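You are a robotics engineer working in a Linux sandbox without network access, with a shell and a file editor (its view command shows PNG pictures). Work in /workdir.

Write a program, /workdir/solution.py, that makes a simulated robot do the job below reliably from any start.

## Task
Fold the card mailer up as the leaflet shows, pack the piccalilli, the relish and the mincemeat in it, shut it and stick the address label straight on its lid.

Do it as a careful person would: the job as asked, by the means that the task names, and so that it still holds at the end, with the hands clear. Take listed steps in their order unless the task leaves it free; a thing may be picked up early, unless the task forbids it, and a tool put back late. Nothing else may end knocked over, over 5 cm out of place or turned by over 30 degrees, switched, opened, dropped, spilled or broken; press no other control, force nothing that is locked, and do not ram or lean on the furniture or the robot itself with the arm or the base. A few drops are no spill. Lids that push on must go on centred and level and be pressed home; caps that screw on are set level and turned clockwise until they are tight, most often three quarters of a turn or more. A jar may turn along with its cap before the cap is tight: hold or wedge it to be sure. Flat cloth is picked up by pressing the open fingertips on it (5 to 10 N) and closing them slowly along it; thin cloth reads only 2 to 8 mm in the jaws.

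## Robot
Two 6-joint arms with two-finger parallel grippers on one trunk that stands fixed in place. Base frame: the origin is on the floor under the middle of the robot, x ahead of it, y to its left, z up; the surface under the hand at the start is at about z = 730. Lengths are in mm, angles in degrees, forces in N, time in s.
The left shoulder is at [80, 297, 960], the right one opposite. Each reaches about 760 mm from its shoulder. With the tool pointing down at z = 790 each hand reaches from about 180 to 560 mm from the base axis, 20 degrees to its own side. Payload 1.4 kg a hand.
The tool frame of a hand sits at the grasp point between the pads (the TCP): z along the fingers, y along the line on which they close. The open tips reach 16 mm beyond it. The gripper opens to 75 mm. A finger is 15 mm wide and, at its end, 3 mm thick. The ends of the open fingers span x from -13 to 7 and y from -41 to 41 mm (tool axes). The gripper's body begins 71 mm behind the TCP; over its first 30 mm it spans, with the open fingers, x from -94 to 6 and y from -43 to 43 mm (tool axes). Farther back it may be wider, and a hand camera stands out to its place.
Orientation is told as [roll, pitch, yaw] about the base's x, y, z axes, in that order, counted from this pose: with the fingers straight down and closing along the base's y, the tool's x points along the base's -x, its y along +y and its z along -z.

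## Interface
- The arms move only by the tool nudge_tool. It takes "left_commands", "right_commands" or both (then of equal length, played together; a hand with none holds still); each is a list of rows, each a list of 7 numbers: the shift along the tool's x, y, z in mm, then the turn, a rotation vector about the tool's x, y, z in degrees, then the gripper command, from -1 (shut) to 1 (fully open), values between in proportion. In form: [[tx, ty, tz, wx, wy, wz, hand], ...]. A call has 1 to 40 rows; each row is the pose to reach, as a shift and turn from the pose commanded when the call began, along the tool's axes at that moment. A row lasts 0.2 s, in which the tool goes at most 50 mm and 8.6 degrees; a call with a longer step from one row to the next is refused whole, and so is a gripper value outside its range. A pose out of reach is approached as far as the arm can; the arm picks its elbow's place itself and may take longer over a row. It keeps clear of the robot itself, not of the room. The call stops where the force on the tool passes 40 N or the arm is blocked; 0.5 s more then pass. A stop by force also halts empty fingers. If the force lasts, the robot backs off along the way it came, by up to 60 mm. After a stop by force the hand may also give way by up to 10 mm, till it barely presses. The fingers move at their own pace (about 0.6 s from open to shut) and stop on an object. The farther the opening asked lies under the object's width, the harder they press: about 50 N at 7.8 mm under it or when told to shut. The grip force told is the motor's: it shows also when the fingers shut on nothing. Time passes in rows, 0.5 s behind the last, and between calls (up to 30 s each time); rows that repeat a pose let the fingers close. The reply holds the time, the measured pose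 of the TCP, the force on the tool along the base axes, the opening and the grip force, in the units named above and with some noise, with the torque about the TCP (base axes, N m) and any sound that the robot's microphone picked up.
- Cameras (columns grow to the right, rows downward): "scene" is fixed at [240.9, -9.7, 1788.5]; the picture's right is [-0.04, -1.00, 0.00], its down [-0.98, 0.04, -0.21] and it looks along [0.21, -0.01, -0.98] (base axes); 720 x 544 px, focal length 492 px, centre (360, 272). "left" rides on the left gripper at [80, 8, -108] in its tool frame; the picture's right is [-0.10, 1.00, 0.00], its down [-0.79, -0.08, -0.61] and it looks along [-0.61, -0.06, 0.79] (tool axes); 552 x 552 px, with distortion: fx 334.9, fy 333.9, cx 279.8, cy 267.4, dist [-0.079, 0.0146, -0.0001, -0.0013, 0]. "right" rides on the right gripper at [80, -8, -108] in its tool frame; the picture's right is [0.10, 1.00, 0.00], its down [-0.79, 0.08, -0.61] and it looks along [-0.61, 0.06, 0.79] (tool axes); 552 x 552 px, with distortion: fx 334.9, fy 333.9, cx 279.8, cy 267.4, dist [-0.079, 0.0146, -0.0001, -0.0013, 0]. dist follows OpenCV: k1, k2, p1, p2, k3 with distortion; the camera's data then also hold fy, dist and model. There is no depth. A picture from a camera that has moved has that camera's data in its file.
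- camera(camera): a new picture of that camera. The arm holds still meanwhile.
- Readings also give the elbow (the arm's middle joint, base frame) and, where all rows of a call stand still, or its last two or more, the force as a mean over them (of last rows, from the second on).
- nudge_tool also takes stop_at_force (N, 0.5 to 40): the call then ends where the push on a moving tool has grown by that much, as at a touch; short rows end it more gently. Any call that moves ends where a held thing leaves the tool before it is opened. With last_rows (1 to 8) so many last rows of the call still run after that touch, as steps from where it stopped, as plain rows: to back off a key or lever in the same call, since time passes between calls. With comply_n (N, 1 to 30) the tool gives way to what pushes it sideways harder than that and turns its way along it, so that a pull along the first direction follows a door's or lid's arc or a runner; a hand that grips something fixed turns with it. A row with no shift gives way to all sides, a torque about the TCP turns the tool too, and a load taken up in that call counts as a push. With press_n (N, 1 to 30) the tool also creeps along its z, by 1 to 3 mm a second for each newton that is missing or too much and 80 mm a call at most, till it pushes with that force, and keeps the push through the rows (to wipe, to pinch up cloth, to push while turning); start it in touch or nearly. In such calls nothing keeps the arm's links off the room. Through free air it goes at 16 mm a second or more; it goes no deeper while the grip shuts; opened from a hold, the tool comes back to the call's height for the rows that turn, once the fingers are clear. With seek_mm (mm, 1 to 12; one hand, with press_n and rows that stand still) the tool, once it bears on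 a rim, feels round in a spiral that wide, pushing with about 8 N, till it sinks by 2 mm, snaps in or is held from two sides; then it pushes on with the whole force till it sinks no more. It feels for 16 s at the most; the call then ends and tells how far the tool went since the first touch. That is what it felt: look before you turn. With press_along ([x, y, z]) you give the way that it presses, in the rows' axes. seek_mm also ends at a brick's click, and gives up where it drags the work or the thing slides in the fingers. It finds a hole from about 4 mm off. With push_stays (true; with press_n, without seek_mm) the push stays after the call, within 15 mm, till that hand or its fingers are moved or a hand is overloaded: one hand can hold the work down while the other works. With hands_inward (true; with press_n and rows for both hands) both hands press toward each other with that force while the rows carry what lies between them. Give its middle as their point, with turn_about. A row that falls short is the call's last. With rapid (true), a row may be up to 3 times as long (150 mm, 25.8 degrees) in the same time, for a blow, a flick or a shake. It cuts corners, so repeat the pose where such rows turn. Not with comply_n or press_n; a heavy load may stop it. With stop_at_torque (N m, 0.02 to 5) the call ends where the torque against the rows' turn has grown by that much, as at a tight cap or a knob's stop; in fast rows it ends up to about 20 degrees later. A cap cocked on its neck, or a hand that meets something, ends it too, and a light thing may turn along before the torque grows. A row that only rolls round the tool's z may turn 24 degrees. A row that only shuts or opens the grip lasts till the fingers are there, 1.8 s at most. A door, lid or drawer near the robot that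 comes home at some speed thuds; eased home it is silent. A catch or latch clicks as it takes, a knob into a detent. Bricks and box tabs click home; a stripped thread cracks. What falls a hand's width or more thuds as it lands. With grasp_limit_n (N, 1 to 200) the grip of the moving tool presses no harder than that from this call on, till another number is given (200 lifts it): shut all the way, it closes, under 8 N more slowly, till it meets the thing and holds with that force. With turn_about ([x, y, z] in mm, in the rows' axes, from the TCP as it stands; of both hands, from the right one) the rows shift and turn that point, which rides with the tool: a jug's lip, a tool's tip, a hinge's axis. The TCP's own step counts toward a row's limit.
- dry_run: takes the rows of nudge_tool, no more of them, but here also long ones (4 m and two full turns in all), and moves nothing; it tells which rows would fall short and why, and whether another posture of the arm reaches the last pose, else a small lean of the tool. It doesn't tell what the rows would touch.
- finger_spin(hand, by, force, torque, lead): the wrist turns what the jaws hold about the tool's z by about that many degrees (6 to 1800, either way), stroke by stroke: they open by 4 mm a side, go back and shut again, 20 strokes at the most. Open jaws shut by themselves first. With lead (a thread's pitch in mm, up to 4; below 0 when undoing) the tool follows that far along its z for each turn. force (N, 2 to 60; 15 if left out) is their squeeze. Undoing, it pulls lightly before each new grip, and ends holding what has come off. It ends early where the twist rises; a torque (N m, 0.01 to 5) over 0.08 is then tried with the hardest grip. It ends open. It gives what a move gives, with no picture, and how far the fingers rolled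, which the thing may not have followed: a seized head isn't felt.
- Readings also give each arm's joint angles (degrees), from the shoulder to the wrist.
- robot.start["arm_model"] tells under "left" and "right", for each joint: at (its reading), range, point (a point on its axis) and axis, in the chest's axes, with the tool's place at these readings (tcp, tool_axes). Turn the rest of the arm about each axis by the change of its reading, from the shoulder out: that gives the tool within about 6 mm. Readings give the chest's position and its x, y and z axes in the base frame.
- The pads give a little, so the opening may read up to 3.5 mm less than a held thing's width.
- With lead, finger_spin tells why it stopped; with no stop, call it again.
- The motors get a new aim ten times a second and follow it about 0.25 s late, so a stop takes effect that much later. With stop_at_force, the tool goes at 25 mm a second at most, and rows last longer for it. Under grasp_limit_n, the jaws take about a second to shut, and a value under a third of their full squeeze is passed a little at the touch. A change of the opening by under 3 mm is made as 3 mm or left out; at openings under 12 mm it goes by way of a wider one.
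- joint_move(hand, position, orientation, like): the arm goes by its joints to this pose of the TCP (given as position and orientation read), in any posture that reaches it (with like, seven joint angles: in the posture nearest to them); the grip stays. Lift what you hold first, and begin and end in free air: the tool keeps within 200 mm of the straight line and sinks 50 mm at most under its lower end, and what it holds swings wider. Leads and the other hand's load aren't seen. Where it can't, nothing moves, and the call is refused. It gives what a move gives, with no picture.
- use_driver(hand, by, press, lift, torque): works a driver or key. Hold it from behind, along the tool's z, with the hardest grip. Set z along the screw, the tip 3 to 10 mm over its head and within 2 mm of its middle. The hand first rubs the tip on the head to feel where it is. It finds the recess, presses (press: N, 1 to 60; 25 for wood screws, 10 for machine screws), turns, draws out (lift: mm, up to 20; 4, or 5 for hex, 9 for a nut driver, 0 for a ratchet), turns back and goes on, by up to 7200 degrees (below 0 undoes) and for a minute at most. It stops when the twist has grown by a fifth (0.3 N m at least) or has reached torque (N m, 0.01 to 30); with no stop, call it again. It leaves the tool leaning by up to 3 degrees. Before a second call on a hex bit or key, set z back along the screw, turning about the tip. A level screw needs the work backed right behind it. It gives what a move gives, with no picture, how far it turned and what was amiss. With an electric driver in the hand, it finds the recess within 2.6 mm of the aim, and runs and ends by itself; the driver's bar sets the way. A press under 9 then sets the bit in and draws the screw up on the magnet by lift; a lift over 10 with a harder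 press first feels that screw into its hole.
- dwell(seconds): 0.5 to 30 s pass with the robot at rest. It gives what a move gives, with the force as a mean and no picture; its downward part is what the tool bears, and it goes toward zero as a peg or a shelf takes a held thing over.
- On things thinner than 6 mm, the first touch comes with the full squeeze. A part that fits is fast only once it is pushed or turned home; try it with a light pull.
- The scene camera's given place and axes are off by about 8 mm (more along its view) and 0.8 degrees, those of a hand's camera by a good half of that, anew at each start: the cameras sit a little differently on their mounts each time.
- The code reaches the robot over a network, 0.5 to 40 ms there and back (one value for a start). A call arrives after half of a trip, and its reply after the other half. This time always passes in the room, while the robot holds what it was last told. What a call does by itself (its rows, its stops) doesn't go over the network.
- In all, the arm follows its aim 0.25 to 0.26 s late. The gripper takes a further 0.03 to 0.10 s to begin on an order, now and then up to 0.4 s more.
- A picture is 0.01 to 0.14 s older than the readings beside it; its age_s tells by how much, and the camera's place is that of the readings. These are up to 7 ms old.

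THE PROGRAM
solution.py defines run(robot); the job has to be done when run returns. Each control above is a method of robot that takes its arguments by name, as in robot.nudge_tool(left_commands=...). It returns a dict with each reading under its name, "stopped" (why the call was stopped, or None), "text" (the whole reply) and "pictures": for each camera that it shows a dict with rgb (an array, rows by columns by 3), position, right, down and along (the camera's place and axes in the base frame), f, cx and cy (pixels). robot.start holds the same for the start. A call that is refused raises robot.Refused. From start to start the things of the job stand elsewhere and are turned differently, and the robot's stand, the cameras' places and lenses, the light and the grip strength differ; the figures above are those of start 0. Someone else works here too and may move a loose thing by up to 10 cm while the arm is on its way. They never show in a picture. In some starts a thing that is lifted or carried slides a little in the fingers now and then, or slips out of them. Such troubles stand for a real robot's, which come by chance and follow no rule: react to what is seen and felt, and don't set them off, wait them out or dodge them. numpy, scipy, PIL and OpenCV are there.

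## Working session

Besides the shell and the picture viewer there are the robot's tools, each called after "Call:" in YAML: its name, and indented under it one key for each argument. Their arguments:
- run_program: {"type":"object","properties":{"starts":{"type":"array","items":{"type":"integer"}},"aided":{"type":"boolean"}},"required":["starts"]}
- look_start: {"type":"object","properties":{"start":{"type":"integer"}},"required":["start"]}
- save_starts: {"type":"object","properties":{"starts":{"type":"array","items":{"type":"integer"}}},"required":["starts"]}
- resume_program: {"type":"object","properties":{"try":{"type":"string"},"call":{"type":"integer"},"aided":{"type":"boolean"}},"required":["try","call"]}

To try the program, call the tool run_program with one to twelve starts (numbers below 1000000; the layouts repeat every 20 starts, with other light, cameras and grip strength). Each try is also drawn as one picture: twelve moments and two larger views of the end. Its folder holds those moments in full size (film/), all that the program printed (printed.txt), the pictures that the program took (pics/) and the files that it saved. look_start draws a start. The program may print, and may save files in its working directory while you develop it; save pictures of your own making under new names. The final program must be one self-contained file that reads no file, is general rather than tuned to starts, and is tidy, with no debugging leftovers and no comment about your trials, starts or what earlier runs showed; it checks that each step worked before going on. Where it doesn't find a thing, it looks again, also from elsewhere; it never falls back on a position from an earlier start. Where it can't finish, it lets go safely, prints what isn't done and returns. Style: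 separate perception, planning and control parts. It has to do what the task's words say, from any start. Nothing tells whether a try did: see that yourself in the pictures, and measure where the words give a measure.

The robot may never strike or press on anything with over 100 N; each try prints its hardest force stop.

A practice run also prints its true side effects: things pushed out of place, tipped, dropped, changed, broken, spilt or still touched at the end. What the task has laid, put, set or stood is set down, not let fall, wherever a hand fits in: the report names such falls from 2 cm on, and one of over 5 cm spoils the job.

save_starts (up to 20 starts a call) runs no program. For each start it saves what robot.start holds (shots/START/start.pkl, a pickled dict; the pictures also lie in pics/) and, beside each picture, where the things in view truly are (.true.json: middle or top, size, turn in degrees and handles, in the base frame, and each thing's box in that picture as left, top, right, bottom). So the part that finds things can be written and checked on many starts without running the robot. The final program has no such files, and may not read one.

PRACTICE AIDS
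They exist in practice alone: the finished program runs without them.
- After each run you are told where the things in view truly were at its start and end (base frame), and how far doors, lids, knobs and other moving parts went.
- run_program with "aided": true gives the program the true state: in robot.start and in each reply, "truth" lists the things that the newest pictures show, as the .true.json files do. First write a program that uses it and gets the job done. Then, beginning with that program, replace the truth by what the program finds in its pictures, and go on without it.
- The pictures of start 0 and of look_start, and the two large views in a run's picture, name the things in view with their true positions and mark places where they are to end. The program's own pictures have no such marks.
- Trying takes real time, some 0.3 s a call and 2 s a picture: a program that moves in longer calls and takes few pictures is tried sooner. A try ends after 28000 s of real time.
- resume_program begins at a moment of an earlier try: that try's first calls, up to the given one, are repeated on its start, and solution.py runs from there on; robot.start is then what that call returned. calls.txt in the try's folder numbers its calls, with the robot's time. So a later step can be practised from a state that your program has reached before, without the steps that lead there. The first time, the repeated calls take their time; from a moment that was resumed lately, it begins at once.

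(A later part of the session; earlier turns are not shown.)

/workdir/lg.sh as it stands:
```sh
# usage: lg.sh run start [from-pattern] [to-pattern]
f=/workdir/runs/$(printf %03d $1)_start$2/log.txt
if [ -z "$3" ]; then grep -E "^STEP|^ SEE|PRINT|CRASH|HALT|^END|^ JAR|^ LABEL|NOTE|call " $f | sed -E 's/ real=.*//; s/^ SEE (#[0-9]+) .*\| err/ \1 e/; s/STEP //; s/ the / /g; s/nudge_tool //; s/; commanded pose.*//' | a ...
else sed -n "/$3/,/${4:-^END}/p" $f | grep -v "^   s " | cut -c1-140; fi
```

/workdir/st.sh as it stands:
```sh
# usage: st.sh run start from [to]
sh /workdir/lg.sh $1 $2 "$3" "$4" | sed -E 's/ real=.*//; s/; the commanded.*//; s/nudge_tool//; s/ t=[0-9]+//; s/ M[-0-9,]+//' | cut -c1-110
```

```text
truly, parts that move: card mailer right outer wall turns from 90 (shut) to 0 (open) degrees: 0 at the start, 0 to 90.5 on the way, 89.5 at the end; card mailer right front ear turns from 90 (shut) to 0 (open) degrees: -0 at the start, -6.5 to 155.8 on the way, 89.4 at the end; card mailer front wall turns from 90 (shut) to 0 (open) degrees: 0 at the start, 0 to 137.8 on the way, 89.3 at the end; card mailer right wall top turns from 90 (shut) to 0 (open) degrees: -0 at the start, -0 to 99.4 on the way, 90.1 at the end; card mailer left inner wall turns from 90 (shut) to 0 (open) degrees: -0 at the start, -0 to 109.2 on the way, 88.1 at the end; card mailer right back ear turns from 90 (shut) to 0 (open) degrees: 0 at the start, -50.2 to 146.8 on the way, 89.4 at the end; card mailer left wall top turns from 90 (shut) to 0 (open) degrees: -0 at the start, -0.2 to 99.4 on the way, 91.1 at the end; card mailer right inner wall turns from 90 (shut) to 0 (open) degrees: -0 at the start, -0 to 109.8 on the way, 89.1 at the end

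start 330: the program ran to its end; ended at 1344 s after 629 calls; force stops 3, the hardest at 106 N; side effects: none; picture: runs/109_start330/film.png
truly, at the start (base frame, mm): card mailer middle [391.0, -155.0, 740.0], turned -91.0 degrees; piccalilli middle [318.0, 29.0, 758.0], turned -95.0 degrees; card mailer inside top [395.0, -155.0, 742.0], turned -91.0 degrees; relish middle [359.0, 141.0, 758.0], turned 171.0 degrees; mincemeat middle [625.0, 185.0, 758.0], turned -104.0 degrees; address label middle [499.0, -492.0, 814.0], turned -91.0 degrees; card mailer left inner wall middle [395.0, 21.0, 740.0], turned to -0.0 degrees (shut 90.0, open 0.0); card mailer left wall top middle [394.0, -8.0, 740.0], turned to -0.0 degrees (shut 90.0, open 0.0); card mailer left front ear middle [316.0, -44.0, 740.0], turned to -0.0 degrees (shut 90.0, open 0.0); card mailer left outer wall middle [393.0, -37.0, 740.0], turned to 0.0 degrees (shut 90.0, open 0.0); card mailer front wall middle [313.0, -153.0, 740.0], turned to 0.0 degrees (shut 90.0, open 0.0); card mailer left back ear middle [470.0, -47.0, 740.0], turned to 0.0 degrees (shut 90.0, open 0.0); card mailer right front ear middle [312.0, -263.0, 740.0], turned to -0.0 degrees (shut 90.0, open 0.0); card mailer right outer wall middle [388.0, -272.0, 740.0], turned to 0.0 degrees (shut 90.0, open 0.0); card mailer right wall top middle [387.0, -302.0, 740.0], turned to -0.0 degrees (shut 90.0, open 0.0); parcel project board middle [458.0, -156.0, 734.0], turned -91.0 degrees
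truly, at the end (base frame, mm): card mailer middle [368.0, -3.0, 740.0], turned -89.0 degrees; piccalilli middle [396.0, 2.0, 761.0], turned -43.0 degrees; card mailer inside top [372.0, -3.0, 742.0], turned -89.0 degrees; relish middle [397.0, -48.0, 761.0], turned 87.0 degrees; mincemeat middle [503.0, 206.0, 760.0], turned 143.0 degrees; address label middle [499.0, -493.0, 814.0], turned -91.0 degrees; card mailer left lid wing middle [439.0, 95.0, 841.0], turned to 17.5 degrees (shut 90.0, open 0.0); card mailer left wall top middle [367.0, 84.0, 794.0], turned to 89.8 degrees (shut 90.0, open 0.0); card mailer left inner wall middle [367.0, 80.0, 768.0], turned to 89.4 degrees (shut 90.0, open 0.0); card mailer lid middle [444.0, -3.0, 837.0], turned to -28.6 degrees (shut 90.0, open 0.0); card mailer tuck flap middle [480.0, -2.0, 900.0], turned to -1.3 degrees (shut 90.0, open 0.0); card mailer back wall middle [420.0, -3.0, 767.0], turned to 89.3 degrees (shut 90.0, open 0.0); card mailer front wall middle [316.0, -4.0, 767.0], turned to 89.4 degrees (shut 90.0, open 0.0); card mailer right lid wing middle [446.0, -101.0, 838.0], turned to -0.9 degrees (shut 90.0, open 0.0); card mailer right wall top middle [369.0, -91.0, 794.0], turned to 85.5 degrees (shut 90.0, open 0.0); card mailer right outer wall middle [369.0, -95.0, 767.0], turned to 89.5 degrees (shut 90.0, open 0.0)
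truly, parts that move: card mailer left inner wall turns from 90 (shut) to 0 (open) degrees: -0 at the start, -0 to 110.2 on the way, 89.4 at the end; card mailer left wall top turns from 90 (shut) to 0 (open) degrees: -0 at the start, -0.2 to 99.1 on the way, 89.8 at the end; card mailer left front ear turns from 90 (shut) to 0 (open) degrees: -0 at the start, -2.4 to 163.1 on the way, 89.4 at the end; card mailer left outer wall turns from 90 (shut) to 0 (open) degrees: 0 at the start, -1.2 to 90.6 on the way, 89.4 at the end; card mailer front wall turns from 90 (shut) to 0 (open) degrees: 0 at the start, 0 to 135.6 on the way, 89.4 at the end; card mailer left back ear turns from 90 (shut) to 0 (open) degrees: 0 at the start, -29 to 161.8 on the way, 89.4 at the end; card mailer right front ear turns from 90 (shut) to 0 (open) degrees: -0 at the start, -2.4 to 163.8 on the way, 89.4 at the end; card mailer right outer wall turns from 90 (shut) to 0 (open) degrees: 0 at the start, 0 to 90.5 on the way, 89.5 at the end
Could not pack the piccalilli: the piccalilli is not in the hand.
Could not pack the piccalilli: the piccalilli is not in the hand.

start 333: the program ran to its end; ended at 1310 s after 590 calls; force stops 0; side effects: none; picture: runs/109_start333/film.png
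truly, at the start (base frame, mm): card mailer middle [344.0, -69.0, 740.0], turned -91.0 degrees; piccalilli middle [273.0, 247.0, 758.0], turned 4.0 degrees; card mailer inside top [348.0, -69.0, 742.0], turned -91.0 degrees; relish middle [334.0, 321.0, 758.0], turned -52.0 degrees; mincemeat middle [577.0, 270.0, 758.0], turned 14.0 degrees; address label middle [455.0, -406.0, 814.0], turned -91.0 degrees; card mailer front wall middle [266.0, -68.0, 740.0], turned to 0.0 degrees (shut 90.0, open 0.0); card mailer right front ear middle [266.0, -178.0, 740.0], turned to -0.0 degrees (shut 90.0, open 0.0); card mailer right outer wall middle [342.0, -187.0, 740.0], turned to 0.0 degrees (shut 90.0, open 0.0); card mailer left front ear middle [269.0, 42.0, 740.0], turned to -0.0 degrees (shut 90.0, open 0.0); card mailer right wall top middle [342.0, -217.0, 740.0], turned to -0.0 degrees (shut 90.0, open 0.0); card mailer right inner wall middle [341.0, -246.0, 740.0], turned to -0.0 degrees (shut 90.0, open 0.0); parcel project board middle [411.0, -70.0, 734.0], turned -91.0 degrees; card mailer back wall middle [422.0, -71.0, 740.0], turned to -0.0 degrees (shut 90.0, open 0.0); card mailer left outer wall middle [346.0, 48.0, 740.0], turned to 0.0 degrees (shut 90.0, open 0.0); card mailer right back ear middle [419.0, -180.0, 740.0], turned to 0.0 degrees (shut 90.0, open 0.0)
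truly, at the end (base frame, mm): address label middle [380.0, 21.0, 793.0], turned -91.0 degrees; label feeder middle [507.0, -407.0, 776.0], turned -91.0 degrees; card mailer left wall top middle [382.0, 124.0, 794.0], turned to 82.5 degrees (shut 90.0, open 0.0); card mailer left outer wall middle [382.0, 127.0, 767.0], turned to 89.5 degrees (shut 90.0, open 0.0); card mailer left inner wall middle [382.0, 120.0, 769.0], turned to 96.6 degrees (shut 90.0, open 0.0); card mailer left lid wing middle [383.0, 115.0, 772.0], turned to 91.3 degrees (shut 90.0, open 0.0)
truly, parts that move: card mailer front wall turns from 90 (shut) to 0 (open) degrees: 0 at the start, 0 to 136.5 on the way, 89.3 at the end; card mailer right front ear turns from 90 (shut) to 0 (open) degrees: -0 at the start, -4 to 158.1 on the way, 89.4 at the end; card mailer right outer wall turns from 90 (shut) to 0 (open) degrees: 0 at the start, 0 to 90.5 on the way, 89.5 at the end; card mailer left front ear turns from 90 (shut) to 0 (open) degrees: -0 at the start, -4 to 151.8 on the way, 89.4 at the end; card mailer right wall top turns from 90 (shut) to 0 (open) degrees: -0 at the start, -0 to 98.6 on the way, 87.3 at the end; card mailer right inner wall turns from 90 (shut) to 0 (open) degrees: -0 at the start, -0 to 107.7 on the way, 91.9 at the end; card mailer back wall turns from 90 (shut) to 0 (open) degrees: -0 at the start, -0 to 151.9 on the way, 91.2 at the end; card mailer left outer wall turns from 90 (shut) to 0 (open) degrees: 0 at the start, -0.9 to 90.5 on the way, 89.5 at the end
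Could not pack the piccalilli: the piccalilli is no longer where it was.
Could not draw back: the left hand cannot reach [256. 198. 862.].

start 334: the program ran to its end; ended at 1488 s after 696 calls; force stops 1, the hardest at 55 N; side effects: none; picture: runs/109_start334/film.png
truly, at the start (base frame, mm): card mailer middle [351.0, -105.0, 740.0], turned -89.0 degrees; piccalilli middle [290.0, 232.0, 758.0], turned 161.0 degrees; card mailer inside top [355.0, -105.0, 742.0], turned -89.0 degrees; relish middle [438.0, 340.0, 755.0], turned -14.0 degrees; mincemeat middle [599.0, 225.0, 758.0], turned -38.0 degrees; address label middle [472.0, -438.0, 814.0], turned -89.0 degrees; card mailer front wall middle [274.0, -106.0, 740.0], turned to 0.0 degrees (shut 90.0, open 0.0); card mailer right front ear middle [276.0, -216.0, 740.0], turned to -0.0 degrees (shut 90.0, open 0.0); card mailer right outer wall middle [353.0, -222.0, 740.0], turned to 0.0 degrees (shut 90.0, open 0.0); card mailer right wall top middle [354.0, -252.0, 740.0], turned to -0.0 degrees (shut 90.0, open 0.0); parcel project board middle [418.0, -104.0, 734.0], turned -89.0 degrees; card mailer back wall middle [430.0, -103.0, 740.0], turned to -0.0 degrees (shut 90.0, open 0.0); card mailer left front ear middle [273.0, 4.0, 740.0], turned to -0.0 degrees (shut 90.0, open 0.0); card mailer right back ear middle [430.0, -213.0, 740.0], turned to 0.0 degrees (shut 90.0, open 0.0); card mailer right inner wall middle [354.0, -281.0, 740.0], turned to -0.0 degrees (shut 90.0, open 0.0); card mailer left inner wall middle [349.0, 72.0, 740.0], turned to -0.0 degrees (shut 90.0, open 0.0)
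truly, at the end (base frame, mm): address label middle [386.0, 17.0, 793.0], turned -93.0 degrees; label feeder middle [526.0, -438.0, 776.0], turned -87.0 degrees; card mailer left wall top middle [386.0, 125.0, 793.0], turned to 91.9 degrees (shut 90.0, open 0.0); card mailer left outer wall middle [386.0, 129.0, 767.0], turned to 89.5 degrees (shut 90.0, open 0.0); card mailer left inner wall middle [386.0, 122.0, 768.0], turned to 87.3 degrees (shut 90.0, open 0.0); card mailer left lid wing middle [386.0, 117.0, 772.0], turned to 90.8 degrees (shut 90.0, open 0.0)
truly, parts that move: card mailer front wall turns from 90 (shut) to 0 (open) degrees: 0 at the start, 0 to 136.1 on the way, 89.3 at the end; card mailer right front ear turns from 90 (shut) to 0 (open) degrees: -0 at the start, -3.2 to 168 on the way, 89.4 at the end; card mailer right outer wall turns from 90 (shut) to 0 (open) degrees: 0 at the start, 0 to 90.6 on the way, 89.5 at the end; card mailer right wall top turns from 90 (shut) to 0 (open) degrees: -0 at the start, -0 to 98.6 on the way, 89.5 at the end; card mailer back wall turns from 90 (shut) to 0 (open) degrees: -0 at the start, -0.1 to 152.5 on the way, 91.2 at the end; card mailer left front ear turns from 90 (shut) to 0 (open) degrees: -0 at the start, -3.2 to 162.9 on the way, 89.6 at the end; card mailer right back ear turns from 90 (shut) to 0 (open) degrees: 0 at the start, -41.5 to 163.7 on the way, 89.4 at the end; card mailer right inner wall turns from 90 (shut) to 0 (open) degrees: -0 at the start, -0 to 108.9 on the way, 89.7 at the end
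Could not move the piccalilli aside: the piccalilli is no longer where it was.

start 336: the program ran to its end; ended at 1412 s after 675 calls; force stops 0; side effects: none; picture: runs/109_start336/film.png
truly, at the start (base frame, mm): card mailer middle [285.0, -53.0, 740.0], turned -90.0 degrees; piccalilli middle [245.0, 297.0, 758.0], turned 142.0 degrees; card mailer inside top [289.0, -53.0, 742.0], turned -90.0 degrees; relish middle [209.0, 186.0, 758.0], turned 102.0 degrees; mincemeat middle [515.0, 282.0, 758.0], turned 1.0 degrees; address label middle [399.0, -389.0, 814.0], turned -90.0 degrees; card mailer left inner wall middle [287.0, 123.0, 740.0], turned to -0.0 degrees (shut 90.0, open 0.0); card mailer right outer wall middle [285.0, -171.0, 740.0], turned to 0.0 degrees (shut 90.0, open 0.0); card mailer right back ear middle [361.0, -164.0, 740.0], turned to 0.0 degrees (shut 90.0, open 0.0); card mailer right wall top middle [284.0, -201.0, 740.0], turned to -0.0 degrees (shut 90.0, open 0.0); card mailer left wall top middle [286.0, 94.0, 740.0], turned to -0.0 degrees (shut 90.0, open 0.0); card mailer back wall middle [364.0, -54.0, 740.0], turned to -0.0 degrees (shut 90.0, open 0.0); parcel project board middle [352.0, -54.0, 734.0], turned -90.0 degrees; card mailer right inner wall middle [284.0, -230.0, 740.0], turned to -0.0 degrees (shut 90.0, open 0.0); card mailer right front ear middle [208.0, -163.0, 740.0], turned to -0.0 degrees (shut 90.0, open 0.0); card mailer left outer wall middle [286.0, 64.0, 740.0], turned to 0.0 degrees (shut 90.0, open 0.0)
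truly, at the end (base frame, mm): card mailer middle [375.0, 4.0, 787.0], turned -85.0 degrees; piccalilli middle [245.0, 297.0, 758.0], turned 142.0 degrees; relish middle [344.0, 324.0, 758.0], turned 162.0 degrees; mincemeat middle [515.0, 282.0, 758.0], turned 1.0 degrees; address label middle [399.0, -389.0, 814.0], turned -90.0 degrees; label feeder middle [451.0, -390.0, 776.0], turned -90.0 degrees; card mailer left wall top middle [407.0, 130.0, 805.0], turned to 49.2 degrees (shut 90.0, open 0.0); card mailer left outer wall middle [386.0, 113.0, 796.0], turned to 52.1 degrees (shut 90.0, open 0.0); card mailer left front ear middle [381.0, 94.0, 830.0], turned to 86.8 degrees (shut 90.0, open 0.0)
truly, parts that move: card mailer left inner wall turns from 90 (shut) to 0 (open) degrees: -0 at the start, -0 to 111.4 on the way, 65.2 at the end; card mailer right outer wall turns from 90 (shut) to 0 (open) degrees: 0 at the start, -3.3 to 90.6 on the way, 51.6 at the end; card mailer right back ear turns from 90 (shut) to 0 (open) degrees: 0 at the start, -34.8 to 148.6 on the way, 87.1 at the end; card mailer right wall top turns from 90 (shut) to 0 (open) degrees: -0 at the start, -0 to 65.7 on the way, 32.1 at the end; card mailer left wall top turns from 90 (shut) to 0 (open) degrees: -0 at the start, -0.2 to 84.5 on the way, 49.2 at the end; card mailer back wall turns from 90 (shut) to 0 (open) degrees: -0 at the start, -0 to 150.6 on the way, 81 at the end; card mailer right inner wall turns from 90 (shut) to 0 (open) degrees: -0 at the start, -0 to 123.6 on the way, 72.7 at the end; card mailer right front ear turns from 90 (shut) to 0 (open) degrees: -0 at the start, -3.5 to 155.7 on the way, 87.5 at the end
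Could not move the relish aside: the relish is no longer where it was.
Could not fold the right wall: the mailer cannot be made out.
Could not put the tray in place: the mailer cannot be made out.
Could not put the tray in place: the mailer cannot be made out.
Could not put the tray in place: the mailer cannot be made out.
Could not put the tray in place: the mailer cannot be made out.
Could not put the tray in place: the mailer cannot be made out.
Could not put the tray in place: the mailer cannot be made out.
Could not put the tray in place: the mailer cannot be made out.
Could not put the tray in place: the mailer cannot be made out.
Could not put the tray in place: the mailer cannot be made out.
Could not put the tray in place: the mailer cannot be made out.
Could not put the tray in place: the mailer cannot be made out.
Could not put the tray in place: the mailer cannot be made out.

start 340: the program ran to its end; ended at 1367 s after 607 calls; force stops 0; side effects: none; picture: runs/109_start340/film.png
truly, at the start (base frame, mm): card mailer middle [388.0, 18.0, 740.0], turned -90.0 degrees; piccalilli middle [343.0, 281.0, 758.0], turned -60.0 degrees; card mailer inside top [392.0, 18.0, 742.0], turned -90.0 degrees; relish middle [478.0, 359.0, 758.0], turned -90.0 degrees; mincemeat middle [662.0, 334.0, 755.0], turned 23.0 degrees; address label middle [506.0, -316.0, 814.0], turned -90.0 degrees; card mailer left inner wall middle [387.0, 195.0, 740.0], turned to -0.0 degrees (shut 90.0, open 0.0); card mailer left wall top middle [387.0, 166.0, 740.0], turned to -0.0 degrees (shut 90.0, open 0.0); card mailer left front ear middle [311.0, 127.0, 740.0], turned to -0.0 degrees (shut 90.0, open 0.0); card mailer left outer wall middle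 [388.0, 136.0, 740.0], turned to 0.0 degrees (shut 90.0, open 0.0); card mailer left back ear middle [464.0, 128.0, 740.0], turned to 0.0 degrees (shut 90.0, open 0.0); card mailer front wall middle [311.0, 18.0, 740.0], turned to 0.0 degrees (shut 90.0, open 0.0); label feeder middle [558.0, -316.0, 776.0], turned -90.0 degrees; card mailer right inner wall middle [389.0, -158.0, 740.0], turned to -0.0 degrees (shut 90.0, open 0.0); card mailer left lid wing middle [543.0, 118.0, 740.0], turned to 0.0 degrees (shut 90.0, open 0.0); parcel project board middle [455.0, 19.0, 734.0], turned -90.0 degrees
truly, at the end (base frame, mm): address label middle [382.0, 21.0, 793.0], turned -93.0 degrees; label feeder middle [559.0, -316.0, 776.0], turned -89.0 degrees; card mailer left wall top middle [385.0, 128.0, 793.0], turned to 91.7 degrees (shut 90.0, open 0.0); card mailer left outer wall middle [385.0, 132.0, 767.0], turned to 89.5 degrees (shut 90.0, open 0.0); card mailer left inner wall middle [385.0, 124.0, 768.0], turned to 87.6 degrees (shut 90.0, open 0.0); card mailer left lid wing middle [385.0, 119.0, 772.0], turned to 93.8 degrees (shut 90.0, open 0.0)
truly, parts that move: card mailer left inner wall turns from 90 (shut) to 0 (open) degrees: -0 at the start, -0 to 109.9 on the way, 87.6 at the end; card mailer left wall top turns from 90 (shut) to 0 (open) degrees: -0 at the start, -0.3 to 99.3 on the way, 91.7 at the end; card mailer left front ear turns from 90 (shut) to 0 (open) degrees: -0 at the start, -0.6 to 158.9 on the way, 89.4 at the end; card mailer left outer wall turns from 90 (shut) to 0 (open) degrees: 0 at the start, -2.2 to 90.5 on the way, 89.5 at the end; card mailer left back ear turns from 90 (shut) to 0 (open) degrees: 0 at the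 start, -42.7 to 150 on the way, 89.4 at the end; card mailer front wall turns from 90 (shut) to 0 (open) degrees: 0 at the start, 0 to 134.5 on the way, 89.3 at the end; card mailer right inner wall turns from 90 (shut) to 0 (open) degrees: -0 at the start, -0 to 109.9 on the way, 89.6 at the end; card mailer left lid wing turns from 90 (shut) to 0 (open) degrees: 0 at the start, -0.9 to 160 on the way, 93.8 at the end
Could not pack the piccalilli: the piccalilli is no longer where it was.
```

```bash
cd /workdir; sh st.sh 109 316 'stick' | cut -c1-220 | head -14; echo; grep -h "NOTE skew\|NOTE label" runs/109_*/log.txt | awk '{ if ($2=="skew") printf "%.1f ",$3; else print $0 }'; echo; sh st.sh 109 330 'pack the picc' | cut -c1-250 | head -90
```

```text
STEP stick the label on #568
 LABEL True err -1,0,1,-1 0
  at r 8,-429,78 m 0,-1,1 F 1,0,0 w44 lfe=89
  got r 4,-425,124 m 1,2,2 F 0,-1,1 w0 
 NOTE skew -0.5468436903098327
 NOTE skew 1.6867145451808983
  hold l 16,9,56 m -2,4,1 F 0,-1,-9 w0 lid=92
PRINT Could not stick the label on: the right hand cannot reach [311. -11. 813.].
 SEE #599 y-91 t0 bw=91 fw=89 lfe=89 lin=88 llw=90 low=90 lwt=91 lid=92 rbe=89 rin=92 rlw=91 row=90 rwt=87 | e
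STEP stick the label on #599
 LABEL False err 42,22,-79,-76 104
 LABEL False err -117,-7,-136,-89 90
PRINT Could not stick the label on: the label is not on its feeder.
 SEE #625 y-91 t0 bw=91 fw=89 lfe=89 lin=88 llw=90 low=90 lwt=91 lid=92 rbe=89 rfe=89 rin=92 rlw=91 row=90 rwt

-0.5 1.7 2.4  NOTE label [  1.5 -19.3  53.8   0.   -0.    0.8]
-0.9 2.2  NOTE label [ -0.7 -18.3  53.1   0.   -0.   -0.1]
0.5  NOTE label [ -3.8 -16.9  53.1   0.   -0.    1.1]
8.9 2.7  NOTE label [ -5.6 -13.3  55.5  -0.   -0.    1.5]
1.2  NOTE label [ -0.9 -17.1  55.    0.   -0.    2.5]
0.1 1.2  NOTE label [  2.3 -18.7  53.1  -0.   -0.6  -0.8]
-0.3 1.1  NOTE label [ -1.1 -13.7  53.2   0.   -0.    0.2]
0.7  NOTE label [  2.6 -19.7  53.   -0.   -0.7  -1.3]
0.4  NOTE label [ -0.4 -19.   53.   -0.   -1.2  -2. ]

STEP pack the piccalilli #381
 JAR #383 picc 511,228,740  fit 2 err 0,0,1 
   plan l 4 |0/30/0 -0/30/-0
 JAR #387 picc 512,228,740  fit 1 err 1,0,1 
  gripped l 144,227,26 m 3,-1,2 F 0,0,-1 w41 lbe=89 lfe=89
   call 393  stopped in row 13 (left hand): the held thing left the tool
PRINT Could not pack the piccalilli: the piccalilli is not in the hand.
 SEE #404 y-90 t0 fw=89 lin=89 low=90 lwt=90 lid=-22 rfe=89 rin=95 row=90 rwt=84 | err -2,-1,0 rwt~90 rin~90
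 JAR #404 picc 407,164,739  fit 1 err -9,-38,0 
STEP pack the piccalilli #404
 JAR #406 picc 417,202,740  fit 2 err 0,0,1 
 JAR #410 picc 416,202,741  fit 2 err -1,-1,2 
   plan l 4 |0/30/0 -0/30/-0
 JAR #414 picc 416,202,739  fit 0 err 0,0,0 
  gripped l 51,203,27 m 4,1,1 F -1,0,1 w41 
  set l 19,3,31 m -2,3,2 F 1,-1,-6 w41 rbe=89 rin=95
 JAR #431 picc in 15,5  fit 1 err 0,0,0 
 SEE #435 y-90 t0 fw=89 low=90 lwt=90 lid=-22 rfe=89 rin=95 row=90 rwt=84 | err -1,0,0 rwt~90 rin~90
STEP pack the relish #435
 JAR #437 reli 364,326,730  fit 0 err 0,0,0 
   plan l 26 |0/0/0 -90/0/0
 JAR #441 reli 364,325,730  fit 0 err 0,0,0 
  gripped l -5,323,14 m 0,-1,-1 F 0,0,0 w41 
  set l -5,-39,26 m -2,6,0 F 0,-1,-4 w41 rin=94 rwt=85
 JAR #460 reli in -3,-40  fit 1 err 0,0,0 
 JAR #460 picc in 14,3  fit 2 err 0,0,0 
 SEE #464 y-90 t0 fw=89 lin=89 low=90 lwt=90 lid=-22 rfe=89 rin=94 row=90 rwt=85 | err -1,-1,0 rwt~90
STEP pack the mincemeat #464
 JAR #466 minc 624,186,739  fit 1 err -1,0,0 
   plan l 21 |-10/25/-10 -90/25/-90
 JAR #471 minc 624,186,738  fit 1 err -1,0,-1 
  gripped l 252,189,24 m -2,2,1 F 1,-1,-2 w41 
   call 483  stopped in row 4 (left hand): the force on the tool passed its limit at 45 N (the readings are fr
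   call 487  stopped in row 4 (left hand): the force on the tool passed its limit at 47 N (the readings are fr
   call 491  stopped in row 5 (left hand): the force on the tool passed its limit at 106 N (the readings are f
  set l -23,66,89 m 0,0,0 F 0,0,0 w41 y-58 bw=91 fw=90 llw=18 lid=6
 JAR #495 minc 366,46,742  fit 77 err 18,-73,1 tilt 90
 JAR #495 reli in -3,-40  fit inf err -3,54,0 
 JAR #495 picc in 14,3  fit inf err 35,54,0 
 SEE #498 y-58 t0 bw=91 fw=90 llw=18 lwt=90 lid=4 rin=94 row=90 rwt=85 | err 0,1,0 row~54 rwt~12 rin~12
STEP lean the lid back #498
   plan l 15 |-60/20/-30 |20/58/80 40/12/80
  hold l -8,46,3 m 0,1,0 F 0,0,-14 w0 lid=4
  set r 120,-41,96 m 1,5,2 F 2,1,-3 w0 lid=-54
 SEE #517 y-60 t0 bw=89 fw=89 lbe=89 lin=89 llw=18 low=90 lwt=90 lid=-29 rfe=89 rin=94 rwt=85 | err 1,0,0 row~
STEP put the tray in place #517
   plan r 0 |90/0/0
  took r -52,-23,20 m 0,0,1 F 0,0,-1 w2 y-60 bw=89 low=90 rfe=89
  carry r -54,-25,20 m -2,-1,1 F 0,0,-1 w2 y-89
  carry r -54,-25,21 m -2,-1,2 F 1,0,-2 w2 t1
 SEE #531 y-89 t0 fw=90 lfe=89 lin=89 llw=18 low=90 lwt=90 lid=-29 rin=94 row=90 rwt=85 | err -1,1,0 rwt~90
STEP pack the mincemeat #531
 JAR #533 minc 345,120,739  fit 10 err -2,1,-2 tilt 90
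 JAR #537 minc 346,98,762 LYING fit 3 err -2,-21,21 tilt 90
   plan l 51 |88/39/-98 -90/25/-90
   plan l 9 |88/39/-98 0/50/0
  gripped l -18,129,22 m 0,0,-1 F 0,0,0 w42 t0 lid=-29
  set l 120,201,28 m -5,-1,-1 F 4,0,-7 w42 
 JAR #552 minc 492,199,738  fit 1 err 4,-2,-1 
STEP pack the mincemeat #552
 JAR #554 minc 488,200,739  fit 0 err 1,-1,0 
   plan l 3 |0/5/0 -90/5/-90
 JAR #557 minc 487,200,739  fit 0 err 0,0,0 
  gripped l 120,200,22 m -2,0,-2 F 0,0,0 w41 
  set l -2,49,63 m 1,1,37 F 2,-2,-18 w42 
 JAR #575 minc 363,45,742  fit 14 err 18,6,-2 tilt 90
 JAR #575 reli 378,-14,741  fit 3 err 0,1,-1 
 JAR #575 picc 394,28,743  fit 9 err -2,1,1 
 SEE #578 y-89 t0 lin=89 llw=18 low=90 lwt=90 lid=-29 rin=94 row=90 rwt=85 | err 0,0,0 rwt~90
 JAR #578 minc 363,45,742  fit 11 err 18,5,-2 tilt 90
STEP pack the piccalilli #578
 JAR #580 picc 397,26,742  fit 3 err 1,-1,0 
 JAR #585 picc 396,26,743  fit 4 err 0,-1,1 
   plan l 257 |-20/35/-20 50/35/50
   plan l 145 |10/30/10 0/30/0
 JAR #590 picc 395,26,742  fit 0 err -2,-1,0 
  gripped l 28,22,56 m 9,-4,12 F 1,-1,-4 w0 y-90
PRINT Could not pack the piccalilli: the piccalilli is not in the hand.
 SEE #601 y-90 t0 lin=89 llw=18 low=90 lwt=90 lid=-29 rin=94 row=90 rwt=85 | err -1,0,0 rwt~90
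 JAR #601 reli 378,-14,741  fit 1 err -18,32,-1 
 JAR #601 picc 396,22,739  fit 1 err -1,18,-3 
STEP pack the piccalilli #601
 JAR #603 picc in 32,3  fit 4 err 2,-2,0 
STEP pack the relish #603
 JAR #606 reli in 30,-45  fit 1 err 0,0,0 
STEP pack the mincemeat #606
 JAR #608 minc 344,39,741  fit 11 err -2,-1,-3 tilt 90
 JAR #612 minc 347,69,766 LYING fit 4 err 2,30,22 tilt 90
   plan l 477 |-84/10/130 20/40/20
   plan l 361 |-84/10/130 0/50/0
```

```bash
cd /workdir; cat src/c_ctl.py
```

```text
# ======================================================================
# Control
# ======================================================================

class Trouble(Exception):
    """A step that could not be done."""


class Arm:
    """One arm: turns wanted true poses into commands that allow for its errors and its joints' friction."""

    FRICTION = vec(0.38, 0.87, 0.9, 0.76, 0.7, 0.55)
    STIFFNESS = np.radians([80, 80, 80, 10, 10, 10])

    def __init__(self, hand, start):
        self.hand = hand
        self.side = 1 if hand == "left" else -1
        chest = pose(np.array(start["chest axes"]).T, start["chest position"])
        self.kin = Kinematics(start["arm_model"][hand], chest)
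        self.note(start)
        self.cal = Calibration(self.kin, inverse(self.read) @ View(start["pictures"][hand]).given)
        self.casts = [colour_cast(start["pictures"][hand]["rgb"])]
        self.opening = 75.0
        self.tip = vec(0, 0, 16)
        self.bias = vec(0, -0.05, -0.22, -0.05, 0, 0)
        self.unsure = False
        self.restart()

    def note(self, reply):
        h = self.hand
        axes = Rotation.from_euler("xyz", reply[h + "_orientation"], degrees=True).as_matrix() @ TOOL_DOWN
        self.read = pose(axes, reply[h + "_position"])
        self.q = self.kin.solve(self.read)
        self.width = reply[h + "_width"]
        self.force = np.array(reply[h + "_ft_force"])

    def restart(self):
        """Goes on from where the arm stands."""
        self.told, self.way, self.trim = self.read, np.zeros(6), np.zeros(6)
        self.wanted, self.push = self.pose, np.zeros(3)

    @property
    def lag(self):
        return self.kin.solve(self.told) - self.q - self.bias

    @property
    def lead(self):
        return np.tanh(self.lag / 0.3)

    @property
    def links(self):
        effort = self.STIFFNESS * (self.lag - np.clip(self.lag, -self.FRICTION, self.FRICTION))
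        return self.cal.link_angles(self.q, self.lead) - self.cal.GIVE * effort

    @property
    def pose(self):
        return self.kin.forward(self.links)

    @property
    def at(self):
        return apply(self.pose, self.tip)

    def effort(self, links, push):
        """The joints' torques with which the fingertip exerts this force."""
        tool, points, axes = self.kin.chain(links)
        tip = tool[..., :3, :3] @ self.tip + tool[..., :3, 3]
        return np.sum(axes * np.cross(tip[..., None, :] - points, push), -1) / 1000

    def straining(self, tools, push):
        """These poses, and those toward which the arm strains while it exerts a force there."""
        links = self.kin.solve(tools)
        return np.array([tools, self.kin.forward(links + self.effort(links, push) / self.STIFFNESS)])

    def within_reach(self, tool):
        """The links' angles for a pose, tilted a little about the fingertip where the wrist cannot bend so far."""
        links = self.kin.solve(tool)
        axis, tip = self.kin.chain(links)[2][3] * np.sign(links[3]), pose(None, apply(tool, self.tip))
        for tilt in range(11):
            links = self.kin.solve(tip @ pose(turn(axis, -tilt), 0 * Z) @ inverse(tip) @ tool)
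            if self.kin.slack(self.cal.motor_angles(links, 0)) > 1:
                return links
        raise Trouble(f"the {self.hand} hand cannot reach {np.round(tool[:3, 3])}")

    def aim(self, links, push):
        """The pose to command so that the links come to these angles and the fingertip exerts this force."""
        effort = self.effort(links, push)
        lag = self.FRICTION * self.way + effort / self.STIFFNESS
        motors = self.cal.motor_angles(links, np.tanh(lag / 0.3)) + self.cal.GIVE * effort
        return self.kin.forward(motors + lag + self.bias + self.trim)

    def command(self, tool, push):
        links = self.within_reach(tool)
        self.way = np.clip(self.way + (links - self.kin.solve(self.wanted)) / 0.1, -1, 1)
        self.wanted, self.push = tool, push
        told = self.aim(links, push)
        leeway = max(np.linalg.norm(push) - 6, 0) / 2
        return shifted(told, np.clip(15 - platform_gap(told, self.opening), 0, leeway) * X)

    def insist(self):
        """Adds to the coming commands what the joints lack under a load."""
        limit = vec(3, 3, 3, 10, 10, 5)
        self.trim = np.clip(self.trim + self.kin.solve(self.wanted) - self.links, -limit, limit)

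    @property
    def miss(self):
        """How far the fingertip is from where it should be."""
        return self.at - apply(self.wanted, self.tip)

    def correct(self):
        """Alters the next command so that each joint makes up what it lacks."""
        lack = self.kin.solve(self.wanted) - self.links
        along = (lack * self.way > 0) & (np.abs(self.way) > 0.9)
        fix = np.abs(lack) > vec(0.06, 0.06, 0.08, 0.12, 0.15, 0.3)
        self.trim = np.clip(np.where(fix, np.where(along, self.trim + lack, 0), self.trim), -0.8, 0.8)
        self.way = np.where(fix, np.sign(lack), self.way)


def straight(start, poses, step=30.0, swing=6.0):
    out = []
    for goal in poses:
        gap = untwist(inverse(start) @ goal)
        count = int(max(np.linalg.norm(gap[:3]) / step, np.linalg.norm(gap[3:]) / swing)) + 1
        out += [blend(start, goal, (i + 1) / count) for i in range(count)]
        start = goal
    return out


def by_joints(arm, start, goal):
    a, b = arm.kin.solve(start), arm.kin.solve(goal)
    count = int(np.abs(b - a).max() / 4) + 1
    return straight(start, [arm.kin.forward(a + (b - a) * (i + 1) / count) for i in range(count)], 35.0, 7.0)


class Rig:
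    """Both arms and the cameras."""

    def __init__(self, robot):
        self.robot = robot
        self.arms = {hand: Arm(hand, robot.start) for hand in HANDS}
        self.left, self.right = self.arms["left"], self.arms["right"]
        self.reply, self.clicks, self.stops = robot.start, 0, {}

    def other(self, arm):
        return self.right if arm is self.left else self.left

    def note(self, reply):
        self.reply = reply
        self.clicks += "click" in reply["text"]
        for arm in self.arms.values():
            arm.note(reply)
        return reply

    def look(self, arm):
        picture = self.robot.camera(camera=arm.hand)["pictures"][arm.hand]
        arm.casts.append(colour_cast(picture["rgb"]))
        view = View(picture, np.mean(arm.casts[:30], 0))
        view.pose = arm.pose @ arm.cal.mount
        return view

    def look_at_scene(self):
        return View(self.robot.camera(camera="scene")["pictures"]["scene"])

    def last_stop(self, arm):
        """Where the hand was when a call last ended early since it gripped, else where it is."""
        return self.stops.get(arm, arm.pose)[:3, 3]

    def send(self, commands, **options):
        """Runs lists of commanded poses, one for each arm, row by row together; tells the row that failed, if any."""
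        count = max(len(c) for c in commands.values())
        for first in range(0, count, 40):
            rows = {}
            for arm, poses in commands.items():
                part = [poses[min(i, len(poses) - 1)] for i in range(first, min(first + 40, count))]
                rows[arm.hand + "_commands"] = [[*map(float, untwist(inverse(arm.told) @ t)), float(arm.opening / 37.5 - 1)]
                                                for t in part]
                arm.told = part[-1]
            reply = self.note(self.robot.nudge_tool(**rows, **options))
            if reply["stopped"] or "out of reach" in reply["text"]:
                for arm in self.arms.values() if reply["stopped"] else commands:
                    arm.restart()
                    arm.unsure, self.stops[arm] = True, arm.pose
                row = re.search(r"row (\d+)", reply["text"])
                return first + (int(row[1]) - 1 if row else 0)
        return None

    def anchor(self, arm):
        """After a call that ended early, gives the arm a command that is known again."""
        here = arm.read
        angles = Rotation.from_matrix(here[:3, :3] @ TOOL_DOWN).as_euler("xyz", degrees=True)
        try:
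            self.note(self.robot.joint_move(hand=arm.hand, position=here[:3, 3].tolist(), orientation=angles.tolist(),
                                            like=[float(q) for q in self.reply[arm.hand + "_joint angles"]]))
        except self.robot.Refused:
            return
        arm.told, arm.unsure = here, False

    def play(self, paths, pushes=None, rest=2, tries=3, **options):
        """Moves arms along lists of true poses, together; pushes lists the force to exert at each."""
        for arm in paths:
            if arm.unsure:
                self.anchor(arm)
        before = {arm: (arm.wanted, arm.way, arm.push) for arm in self.arms.values()}
        pushes = {**{arm: np.zeros((len(path), 3)) for arm, path in paths.items()}, **(pushes or {})}
        try:
            commands = {arm: [arm.command(*aim) for aim in zip(path, pushes[arm])] for arm, path in paths.items()}
        except Trouble:
            for arm, state in before.items():
                arm.wanted, arm.way, arm.push = state
            raise
        count = max(len(c) for c in commands.values())
        even, sources = {arm: [] for arm in commands}, []
        last = {arm: arm.told for arm in commands}
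        for i in range(count + rest):
            goals = {arm: c[min(i, len(c) - 1)] for arm, c in commands.items()}
            split = max(len(straight(last[arm], [goals[arm]], 48.0, 8.4)) for arm in goals)
            for arm in goals:
                even[arm] += [blend(last[arm], goals[arm], (k + 1) / split) for k in range(split)]
            sources += [i] * split
            last = goals
        failed = self.send(even, **options)
        if failed is None or not self.reply["stopped"]:
            return failed is None
        for arm in set(before) - set(paths) if tries > 1 else ():
            self.play({arm: [before[arm][0]]}, {arm: [before[arm][2]]}, tries=1)
        left = [{arm: rows[min(sources[failed], len(rows) - 1):] for arm, rows in d.items()} for d in (paths, pushes)]
        return tries > 1 and self.play(*left, rest, tries - 1, **options)

    def move(self, arm, *poses, step=25.0, swing=6.0, width=None, push=(0, 0, 0), **options):
        arm.opening = arm.opening if width is None else width
        path = straight(arm.wanted, poses, step, swing)
        path += path[-1:] * (int(np.linalg.norm(arm.push - push) / 3) + 1 - len(path))
        return self.play({arm: path}, {arm: np.linspace(arm.push, push, len(path) + 1)[1:]}, **options)

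    def drive(self, arm, tools, pushes, step=12.0, swing=6.0, **options):
        """Moves the fingertip through poses, exerting a force at each."""
        path, forces = [], []
        for before, tool, old, push in zip([arm.wanted] + list(tools), tools, [arm.push] + list(pushes), pushes):
            gap = untwist(inverse(before) @ tool)
            far = np.linalg.norm(apply(tool, arm.tip) - apply(before, arm.tip))
            count = int(max(far / step, np.linalg.norm(gap[3:]) / swing, np.linalg.norm(push - old) / 3)) + 1
            ends = [t @ pose(None, arm.tip) for t in (before, tool)]
            path += [blend(*ends, (i + 1) / count) @ pose(None, -arm.tip) for i in range(count)]
            forces += list(np.linspace(old, push, count + 1)[1:])
        return self.play({arm: path}, {arm: forces}, **{"rest": 1, **options})

    def travel(self, arm, goal):
        return self.play({arm: by_joints(arm, arm.wanted, goal)})

    def settle(self, arm, within=0.8):
        """Brings a free hand closer to the pose wanted."""
        for _ in range(3):
            if np.linalg.norm(arm.pose[:3, 3] - arm.wanted[:3, 3]) < within:
                break
            arm.correct()
            self.play({arm: [arm.wanted]})
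        arm.trim = arm.trim * 0.5

    def creep(self, arm, tools):
        """Goes through poses that lie in a line, making up at each what the hand lacked at the one before."""
        for tool in tools:
            self.move(arm, tool, step=10, rest=1)
            if abs(arm.miss[2]) > 9:
                return False
            arm.insist()
        return True

    def grip(self, arm, width, rows=3, **options):
        arm.opening = width
        self.stops.pop(arm, None)
        self.send({arm: [arm.told] * rows}, **options)
```

```bash
cd /workdir; grep "call 4[89]" runs/109_start330/log.txt; sed -n '468,497p' runs/109_start330/calls.txt | cut -c1-330; ls runs/109_start330/pics | grep png | awk -F_ '$1>=464 && $1<=500' ; ls runs/109_start330/pics | wc -l; ls runs/109_start330/pics | tail -5; ls runs/109_start330/film; sh st.sh 109 330 'move' 'raise the front' | cut -c1-200; grep -n "fold the left wall" -A60 runs/109_start330/log.txt | grep "SEE\|STEP\|carry" | cut -c1-200 | head
```

```text
   call 483 nudge_tool stopped in row 4 (left hand): the force on the tool passed its limit at 45 N (the readings are from after the stop); the commanded pose is now the measured one
   call 487 nudge_tool stopped in row 4 (left hand): the force on the tool passed its limit at 47 N (the readings are from after the stop); the commanded pose is now the measured one
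   call 491 nudge_tool stopped in row 5 (left hand): the force on the tool passed its limit at 106 N (the readings are from after the stop); the commanded pose is now the measured one
468 1055.6 s nudge_tool
469 1056.8 s nudge_tool
470 1057.9 s nudge_tool
471 1057.9 s camera
472 1059.3 s nudge_tool
473 1060.6 s nudge_tool
474 1061.8 s nudge_tool
475 1063.7 s nudge_tool
476 1065.2 s nudge_tool
477 1072.5 s nudge_tool
478 1073.3 s joint_move
479 1074.6 s nudge_tool
480 1075.8 s nudge_tool
481 1076.9 s nudge_tool
482 1078.0 s nudge_tool
483 1079.3 s nudge_tool
484 1080.1 s joint_move
485 1081.2 s nudge_tool
486 1082.0 s joint_move
487 1083.2 s nudge_tool
488 1083.9 s joint_move
489 1085.1 s nudge_tool
490 1085.8 s joint_move
491 1087.3 s nudge_tool
492 1088.6 s nudge_tool
493 1089.3 s joint_move
494 1090.7 s nudge_tool
495 1090.7 s camera
496 1093.4 s nudge_tool
497 1093.5 s camera
466_left.png
484_left.png
487_left.png
488_right.png
490_left.png
494_left.png
232
670_left.png
673_left.json
673_left.png
688_left.json
688_left.png
00_0s.png
01_30s.png
02_90s.png
03_136s.png
04_199s.png
05_322s.png
06_455s.png
07_699s.png
08_820s.png
09_962s.png
10_1191s.png
11_1344s.png
STEP move the piccalilli aside #71
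 JAR #73 picc 316,31,739  fit 2 err -1,-1,0 
   plan l 0 |0/0/0 80/0/0
 JAR #77 picc 316,31,740  fit 3 err -1,-1,1 
  gripped l -78,182,21 m -1,0,-3 F 0,0,-1 w41 y-91 t0
  set l 113,384,22 m -2,9,1 F 0,-1,-4 w41 
 JAR #87 picc 510,226,740  fit 2 err -1,-2,1 
STEP move the relish aside #87
 JAR #89 reli 359,143,739  fit 0 err 0,-1,0 
   plan l 24 |0/0/0 0/0/0
 JAR #94 reli 359,142,739  fit 0 err 0,-1,0 
  gripped l -39,293,23 m -1,-1,-1 F 0,0,0 w41 
  set l -38,478,15 m -2,2,1 F 0,0,-3 w41 
 JAR #104 reli 363,325,730  fit 0 err -1,0,0 
STEP raise the front edge #104
157:STEP fold the left wall #344 t=824 real=1023 cpu=61
160-  carry t=835 r -28,-88,22 m 0,-1,3 F 0,0,-2 w9 M372,-3,743 rwt=84
161-  carry t=837 r -29,-90,19 m -1,-2,0 F 0,0,0 w9 M372,-5,753 t8
162-  carry t=845 r -28,-90,19 m 0,-2,0 F 0,0,-4 w9 M373,-4,743 y-90 t1 lfe=80 lin=8 low=32 lwt=9 rbe=90 rfe=90 rin=95 rwt=85
177-  carry t=884 r -30,-86,19 m -2,1,0 F 0,0,0 w9 M371,-2,741
178- SEE #381 M371,-2,740 y-90 t0 fw=89 lfe=89 lin=89 low=90 lwt=90 lid=-22 rin=95 rwt=84 | err -1,0,0 lbe~90 rwt~90 rin~90
179-STEP pack the piccalilli #381 t=891 real=1159 cpu=64
186- SEE #404 M371,-2,740 y-90 t0 fw=89 lin=89 low=90 lwt=90 lid=-22 rfe=89 rin=95 row=90 rwt=84 | err -2,-1,0 rwt~90 rin~90
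188-STEP pack the piccalilli #404 t=936 real=1199 cpu=67
196- SEE #435 M371,-2,740 y-90 t0 fw=89 low=90 lwt=90 lid=-22 rfe=89 rin=95 row=90 rwt=84 | err -1,0,0 rwt~90 rin~90
```

```bash
cd /workdir; grep -n "def jar_transfer" -B45 -A45 src/d_plan.py
```

```text
608-        def cost(turns):
609-            off = np.degrees(np.arcsin(-s * turns[:, 2, 1])) - angle
610-            return np.where((s * turns[:, :, 1] @ inward < 0) & (np.abs(off) < 3), 0.1 * off ** 2, np.inf)
611-        return cost
612-
613-    return [Touch(mailer.point("base", x, s * out, up), 0 * Z, rolled(mailer, side, outer, roll), push * inward - press * Z, width,
614-                  s, 0.0, leaning(lean)) for out, up, lean, width, push, press, outer, roll in steps]
615-
616-
617-ROLL_FLAT_SIDE = ((184, 6, 52, 0, 0, 0, 30, 0), (128, 10, 52, 0, 0, 0, 40, 30), (136, 17, 52, 28, 0, 0, 60, 30),
618-                  (142, 30, 52, 54, 0, 0, 78, 20), (138, 38, 52, 72, 0, 0, 88, 20), (118, 33, 52, 72, 1.2, 0.9, 90, 40),
619-                  (103, 23, 52, 71, 1.1, 1.6, 90, 62), (97, 14, 40, 62, 0, 2, 90, 92), (96, 10, 27, 53, 0, 2.5, 90, 116))
620-ROLL_BENT_SIDE = ((146, 34, 52, 75, 0, 0, 52, 107), (128, 36, 52, 75, 0, 0, 52, 107), (110, 35, 52, 75, 2, 0, 70, 107),
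621-                  (95, 34, 48, 75, 4, 0, 90, 107), (95, 32, 34, 60, 4, 0, 90, 107), (95, 28, 24, 46, 3, 1, 90, 110),
622-                  (95, 17, 20, 44, 1, 2, 90, 122))
623-ASTRIDE_SIDE = ((101, 30, 0, 28, 0, 0, 90, 180), (101, 8, 0, 28, 0, 0, 90, 180))
624-CLOSE_SIDE = ((95, 7, 15, 40, 0, 3, 90, 140), (95, 5, 3, 26, 0, 3, 90, 160), (94, 6, 0, 10.2, 0, 3, 90, 180))
625-
626-
627-def roll_steps(mailer, side):
628-    if is_locked(mailer, side):
629-        return ASTRIDE_SIDE + CLOSE_SIDE[-1:]
630-    return (ROLL_BENT_SIDE if roll_of(mailer, side) > 50 else ROLL_FLAT_SIDE) + CLOSE_SIDE
631-
632-
633-def wall_top_touch(mailer, side):
634-    """The fingertips, a little apart, press the rolled wall down so that its tab clicks into the floor."""
635-    across = mailer.direction("base", Y)
636-    return Touch(mailer.point("base", -14, SIDES[side] * 85.5, 55), -Z, rolled(mailer, side, 90, 180), -12 * Z, 5.0,
637-                 liking=lambda turns: np.where(np.abs(turns[:, :, 2] @ across) < 0.1, 0.0, np.inf))
638-
639-
640-JAR_SLOTS = dict(zip(JARS, ((17, 0), (-3, -46), (-3, 46))))
641-OVER_WALL = 90 * Z
642-
643-
644-def jar_grasps(arm, jar, leans, width, room, above):
645-    """For each lean of the hand against the jar, the best grasp of a jar with this pose, and its cost."""
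646-    tools = np.array([drawn_back(jar @ pose(turn(Z, h) @ tool_axes(0, lean), JAR_GRIP), 6 * (max(leans) > 50))
647-                      for lean in leans for h in range(0, 360, 10)])
648-    cost = strain(arm, tools, width, room, care=6) + 0.3 * strain(arm, shifted(tools, above), width, room)
649-    cost = (cost + 0.002 * lean_of(tools[:, :3, :3]) ** 2).reshape(len(leans), -1)
650-    return tools.reshape(*cost.shape, 4, 4)[range(len(cost)), cost.argmin(1)], cost.min(1)
651-
652-
653:def jar_transfer(arm, jar, goal, room):
654-    """The poses in which to take a jar and to set it down at a goal, and their cost. A fallen jar is set down on the
655-    rim of its foot, so far toward upright that it comes to stand."""
656-    fallen = jar[2, 2] < 0.7
657-    leans = np.arange(-90, 91, 5) if fallen else np.arange(-30, 51, 5)
658-    picks, first = jar_grasps(arm, jar, leans, 64, room, 35 * Z)
659-    places, second = jar_grasps(arm, goal, leans, 56, room, OVER_WALL)
660-    askew = np.abs(leans[:, None] - leans)
661-    cost = first[:, None] + second + np.where(askew <= 50 * fallen, 0.05 * askew ** 2, np.inf)
662-    i, j = np.unravel_index(cost.argmin(), cost.shape)
663-    higher = heading(askew[i, j]) @ (JAR_GRIP[2], JAR_RADIUS, 0) - JAR_GRIP[2]
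664-    return picks[i], shifted(places[j], higher * Z), cost[i, j]
665-
666-
667-def well_packed(name, jar):
668-    """Whether a jar with this pose in the mailer stands near its slot, and leaves room for the wings and the tuck flap."""
669-    x, y, z = jar[:3, 3]
670-    return jar[2, 2] > 0.9 and z < 12 and -12 < x < 35 and abs(y) < 56 and abs(y - JAR_SLOTS[name][1]) < 12
671-
672-
673-TWIST_SPOTS = {"left lid wing": [((166, 106), range(-165, -104, 10))], "right lid wing": [((166, -106), range(105, 166, 10))],
674-               "tuck flap": [((229, y), range(120, 241, 10)) for y in (-35, 0, 35)]}
675-
676-
677-class Twist:
678-    """The ways in which a hand can grip a flap and turn it through these shapes of the mailer."""
679-
680-    def __init__(self, arm, name, mailer, shapes, things):
681-        self.arm, self.touches = arm, [Touch(None, None, shape, width=3.0) for shape in shapes]
682-        grasps = np.array([pose(np.c_[np.cross(up, heading(way)), up, heading(way)], vec(*spot, -THICK / 2) - 16 * heading(way))
683-                           for spot, ways in TWIST_SPOTS[name] for way in ways for up in (Z, -Z)])
684-        self.paths = np.array([shape.frames[name] @ grasps for shape in shapes])
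685-        self.cost = strain(arm, drawn_back(self.paths[0], 45), 48.0, Room([mailer], things))
686-        for shape, tools in zip(shapes, self.paths):
687-            self.cost += strain(arm, tools, 3.0, Room([shape], things, (name,)))
688-
689-    def best(self, other):
690-        cost = self.cost + sum(nearness(arms_margin(self.arm, tools, 12.0, other)) for tools in self.paths)
691-        return list(self.paths[:, cost.argmin()]), cost.min()
692-
693-
694-def wing_plough(mailer, side):
695-    """With one finger behind the lid, the other pushes the half-raised wing in until it lies between them."""
696-    s, normal = SIDES[side], mailer.direction("lid", Z)
697-    inward = mailer.direction("lid", -s * Y)
698-    steps = ((118, 0, 58), (92, 2, 66), (76, 3, 102), (58, 2, 136), (40, 1, 148))
```

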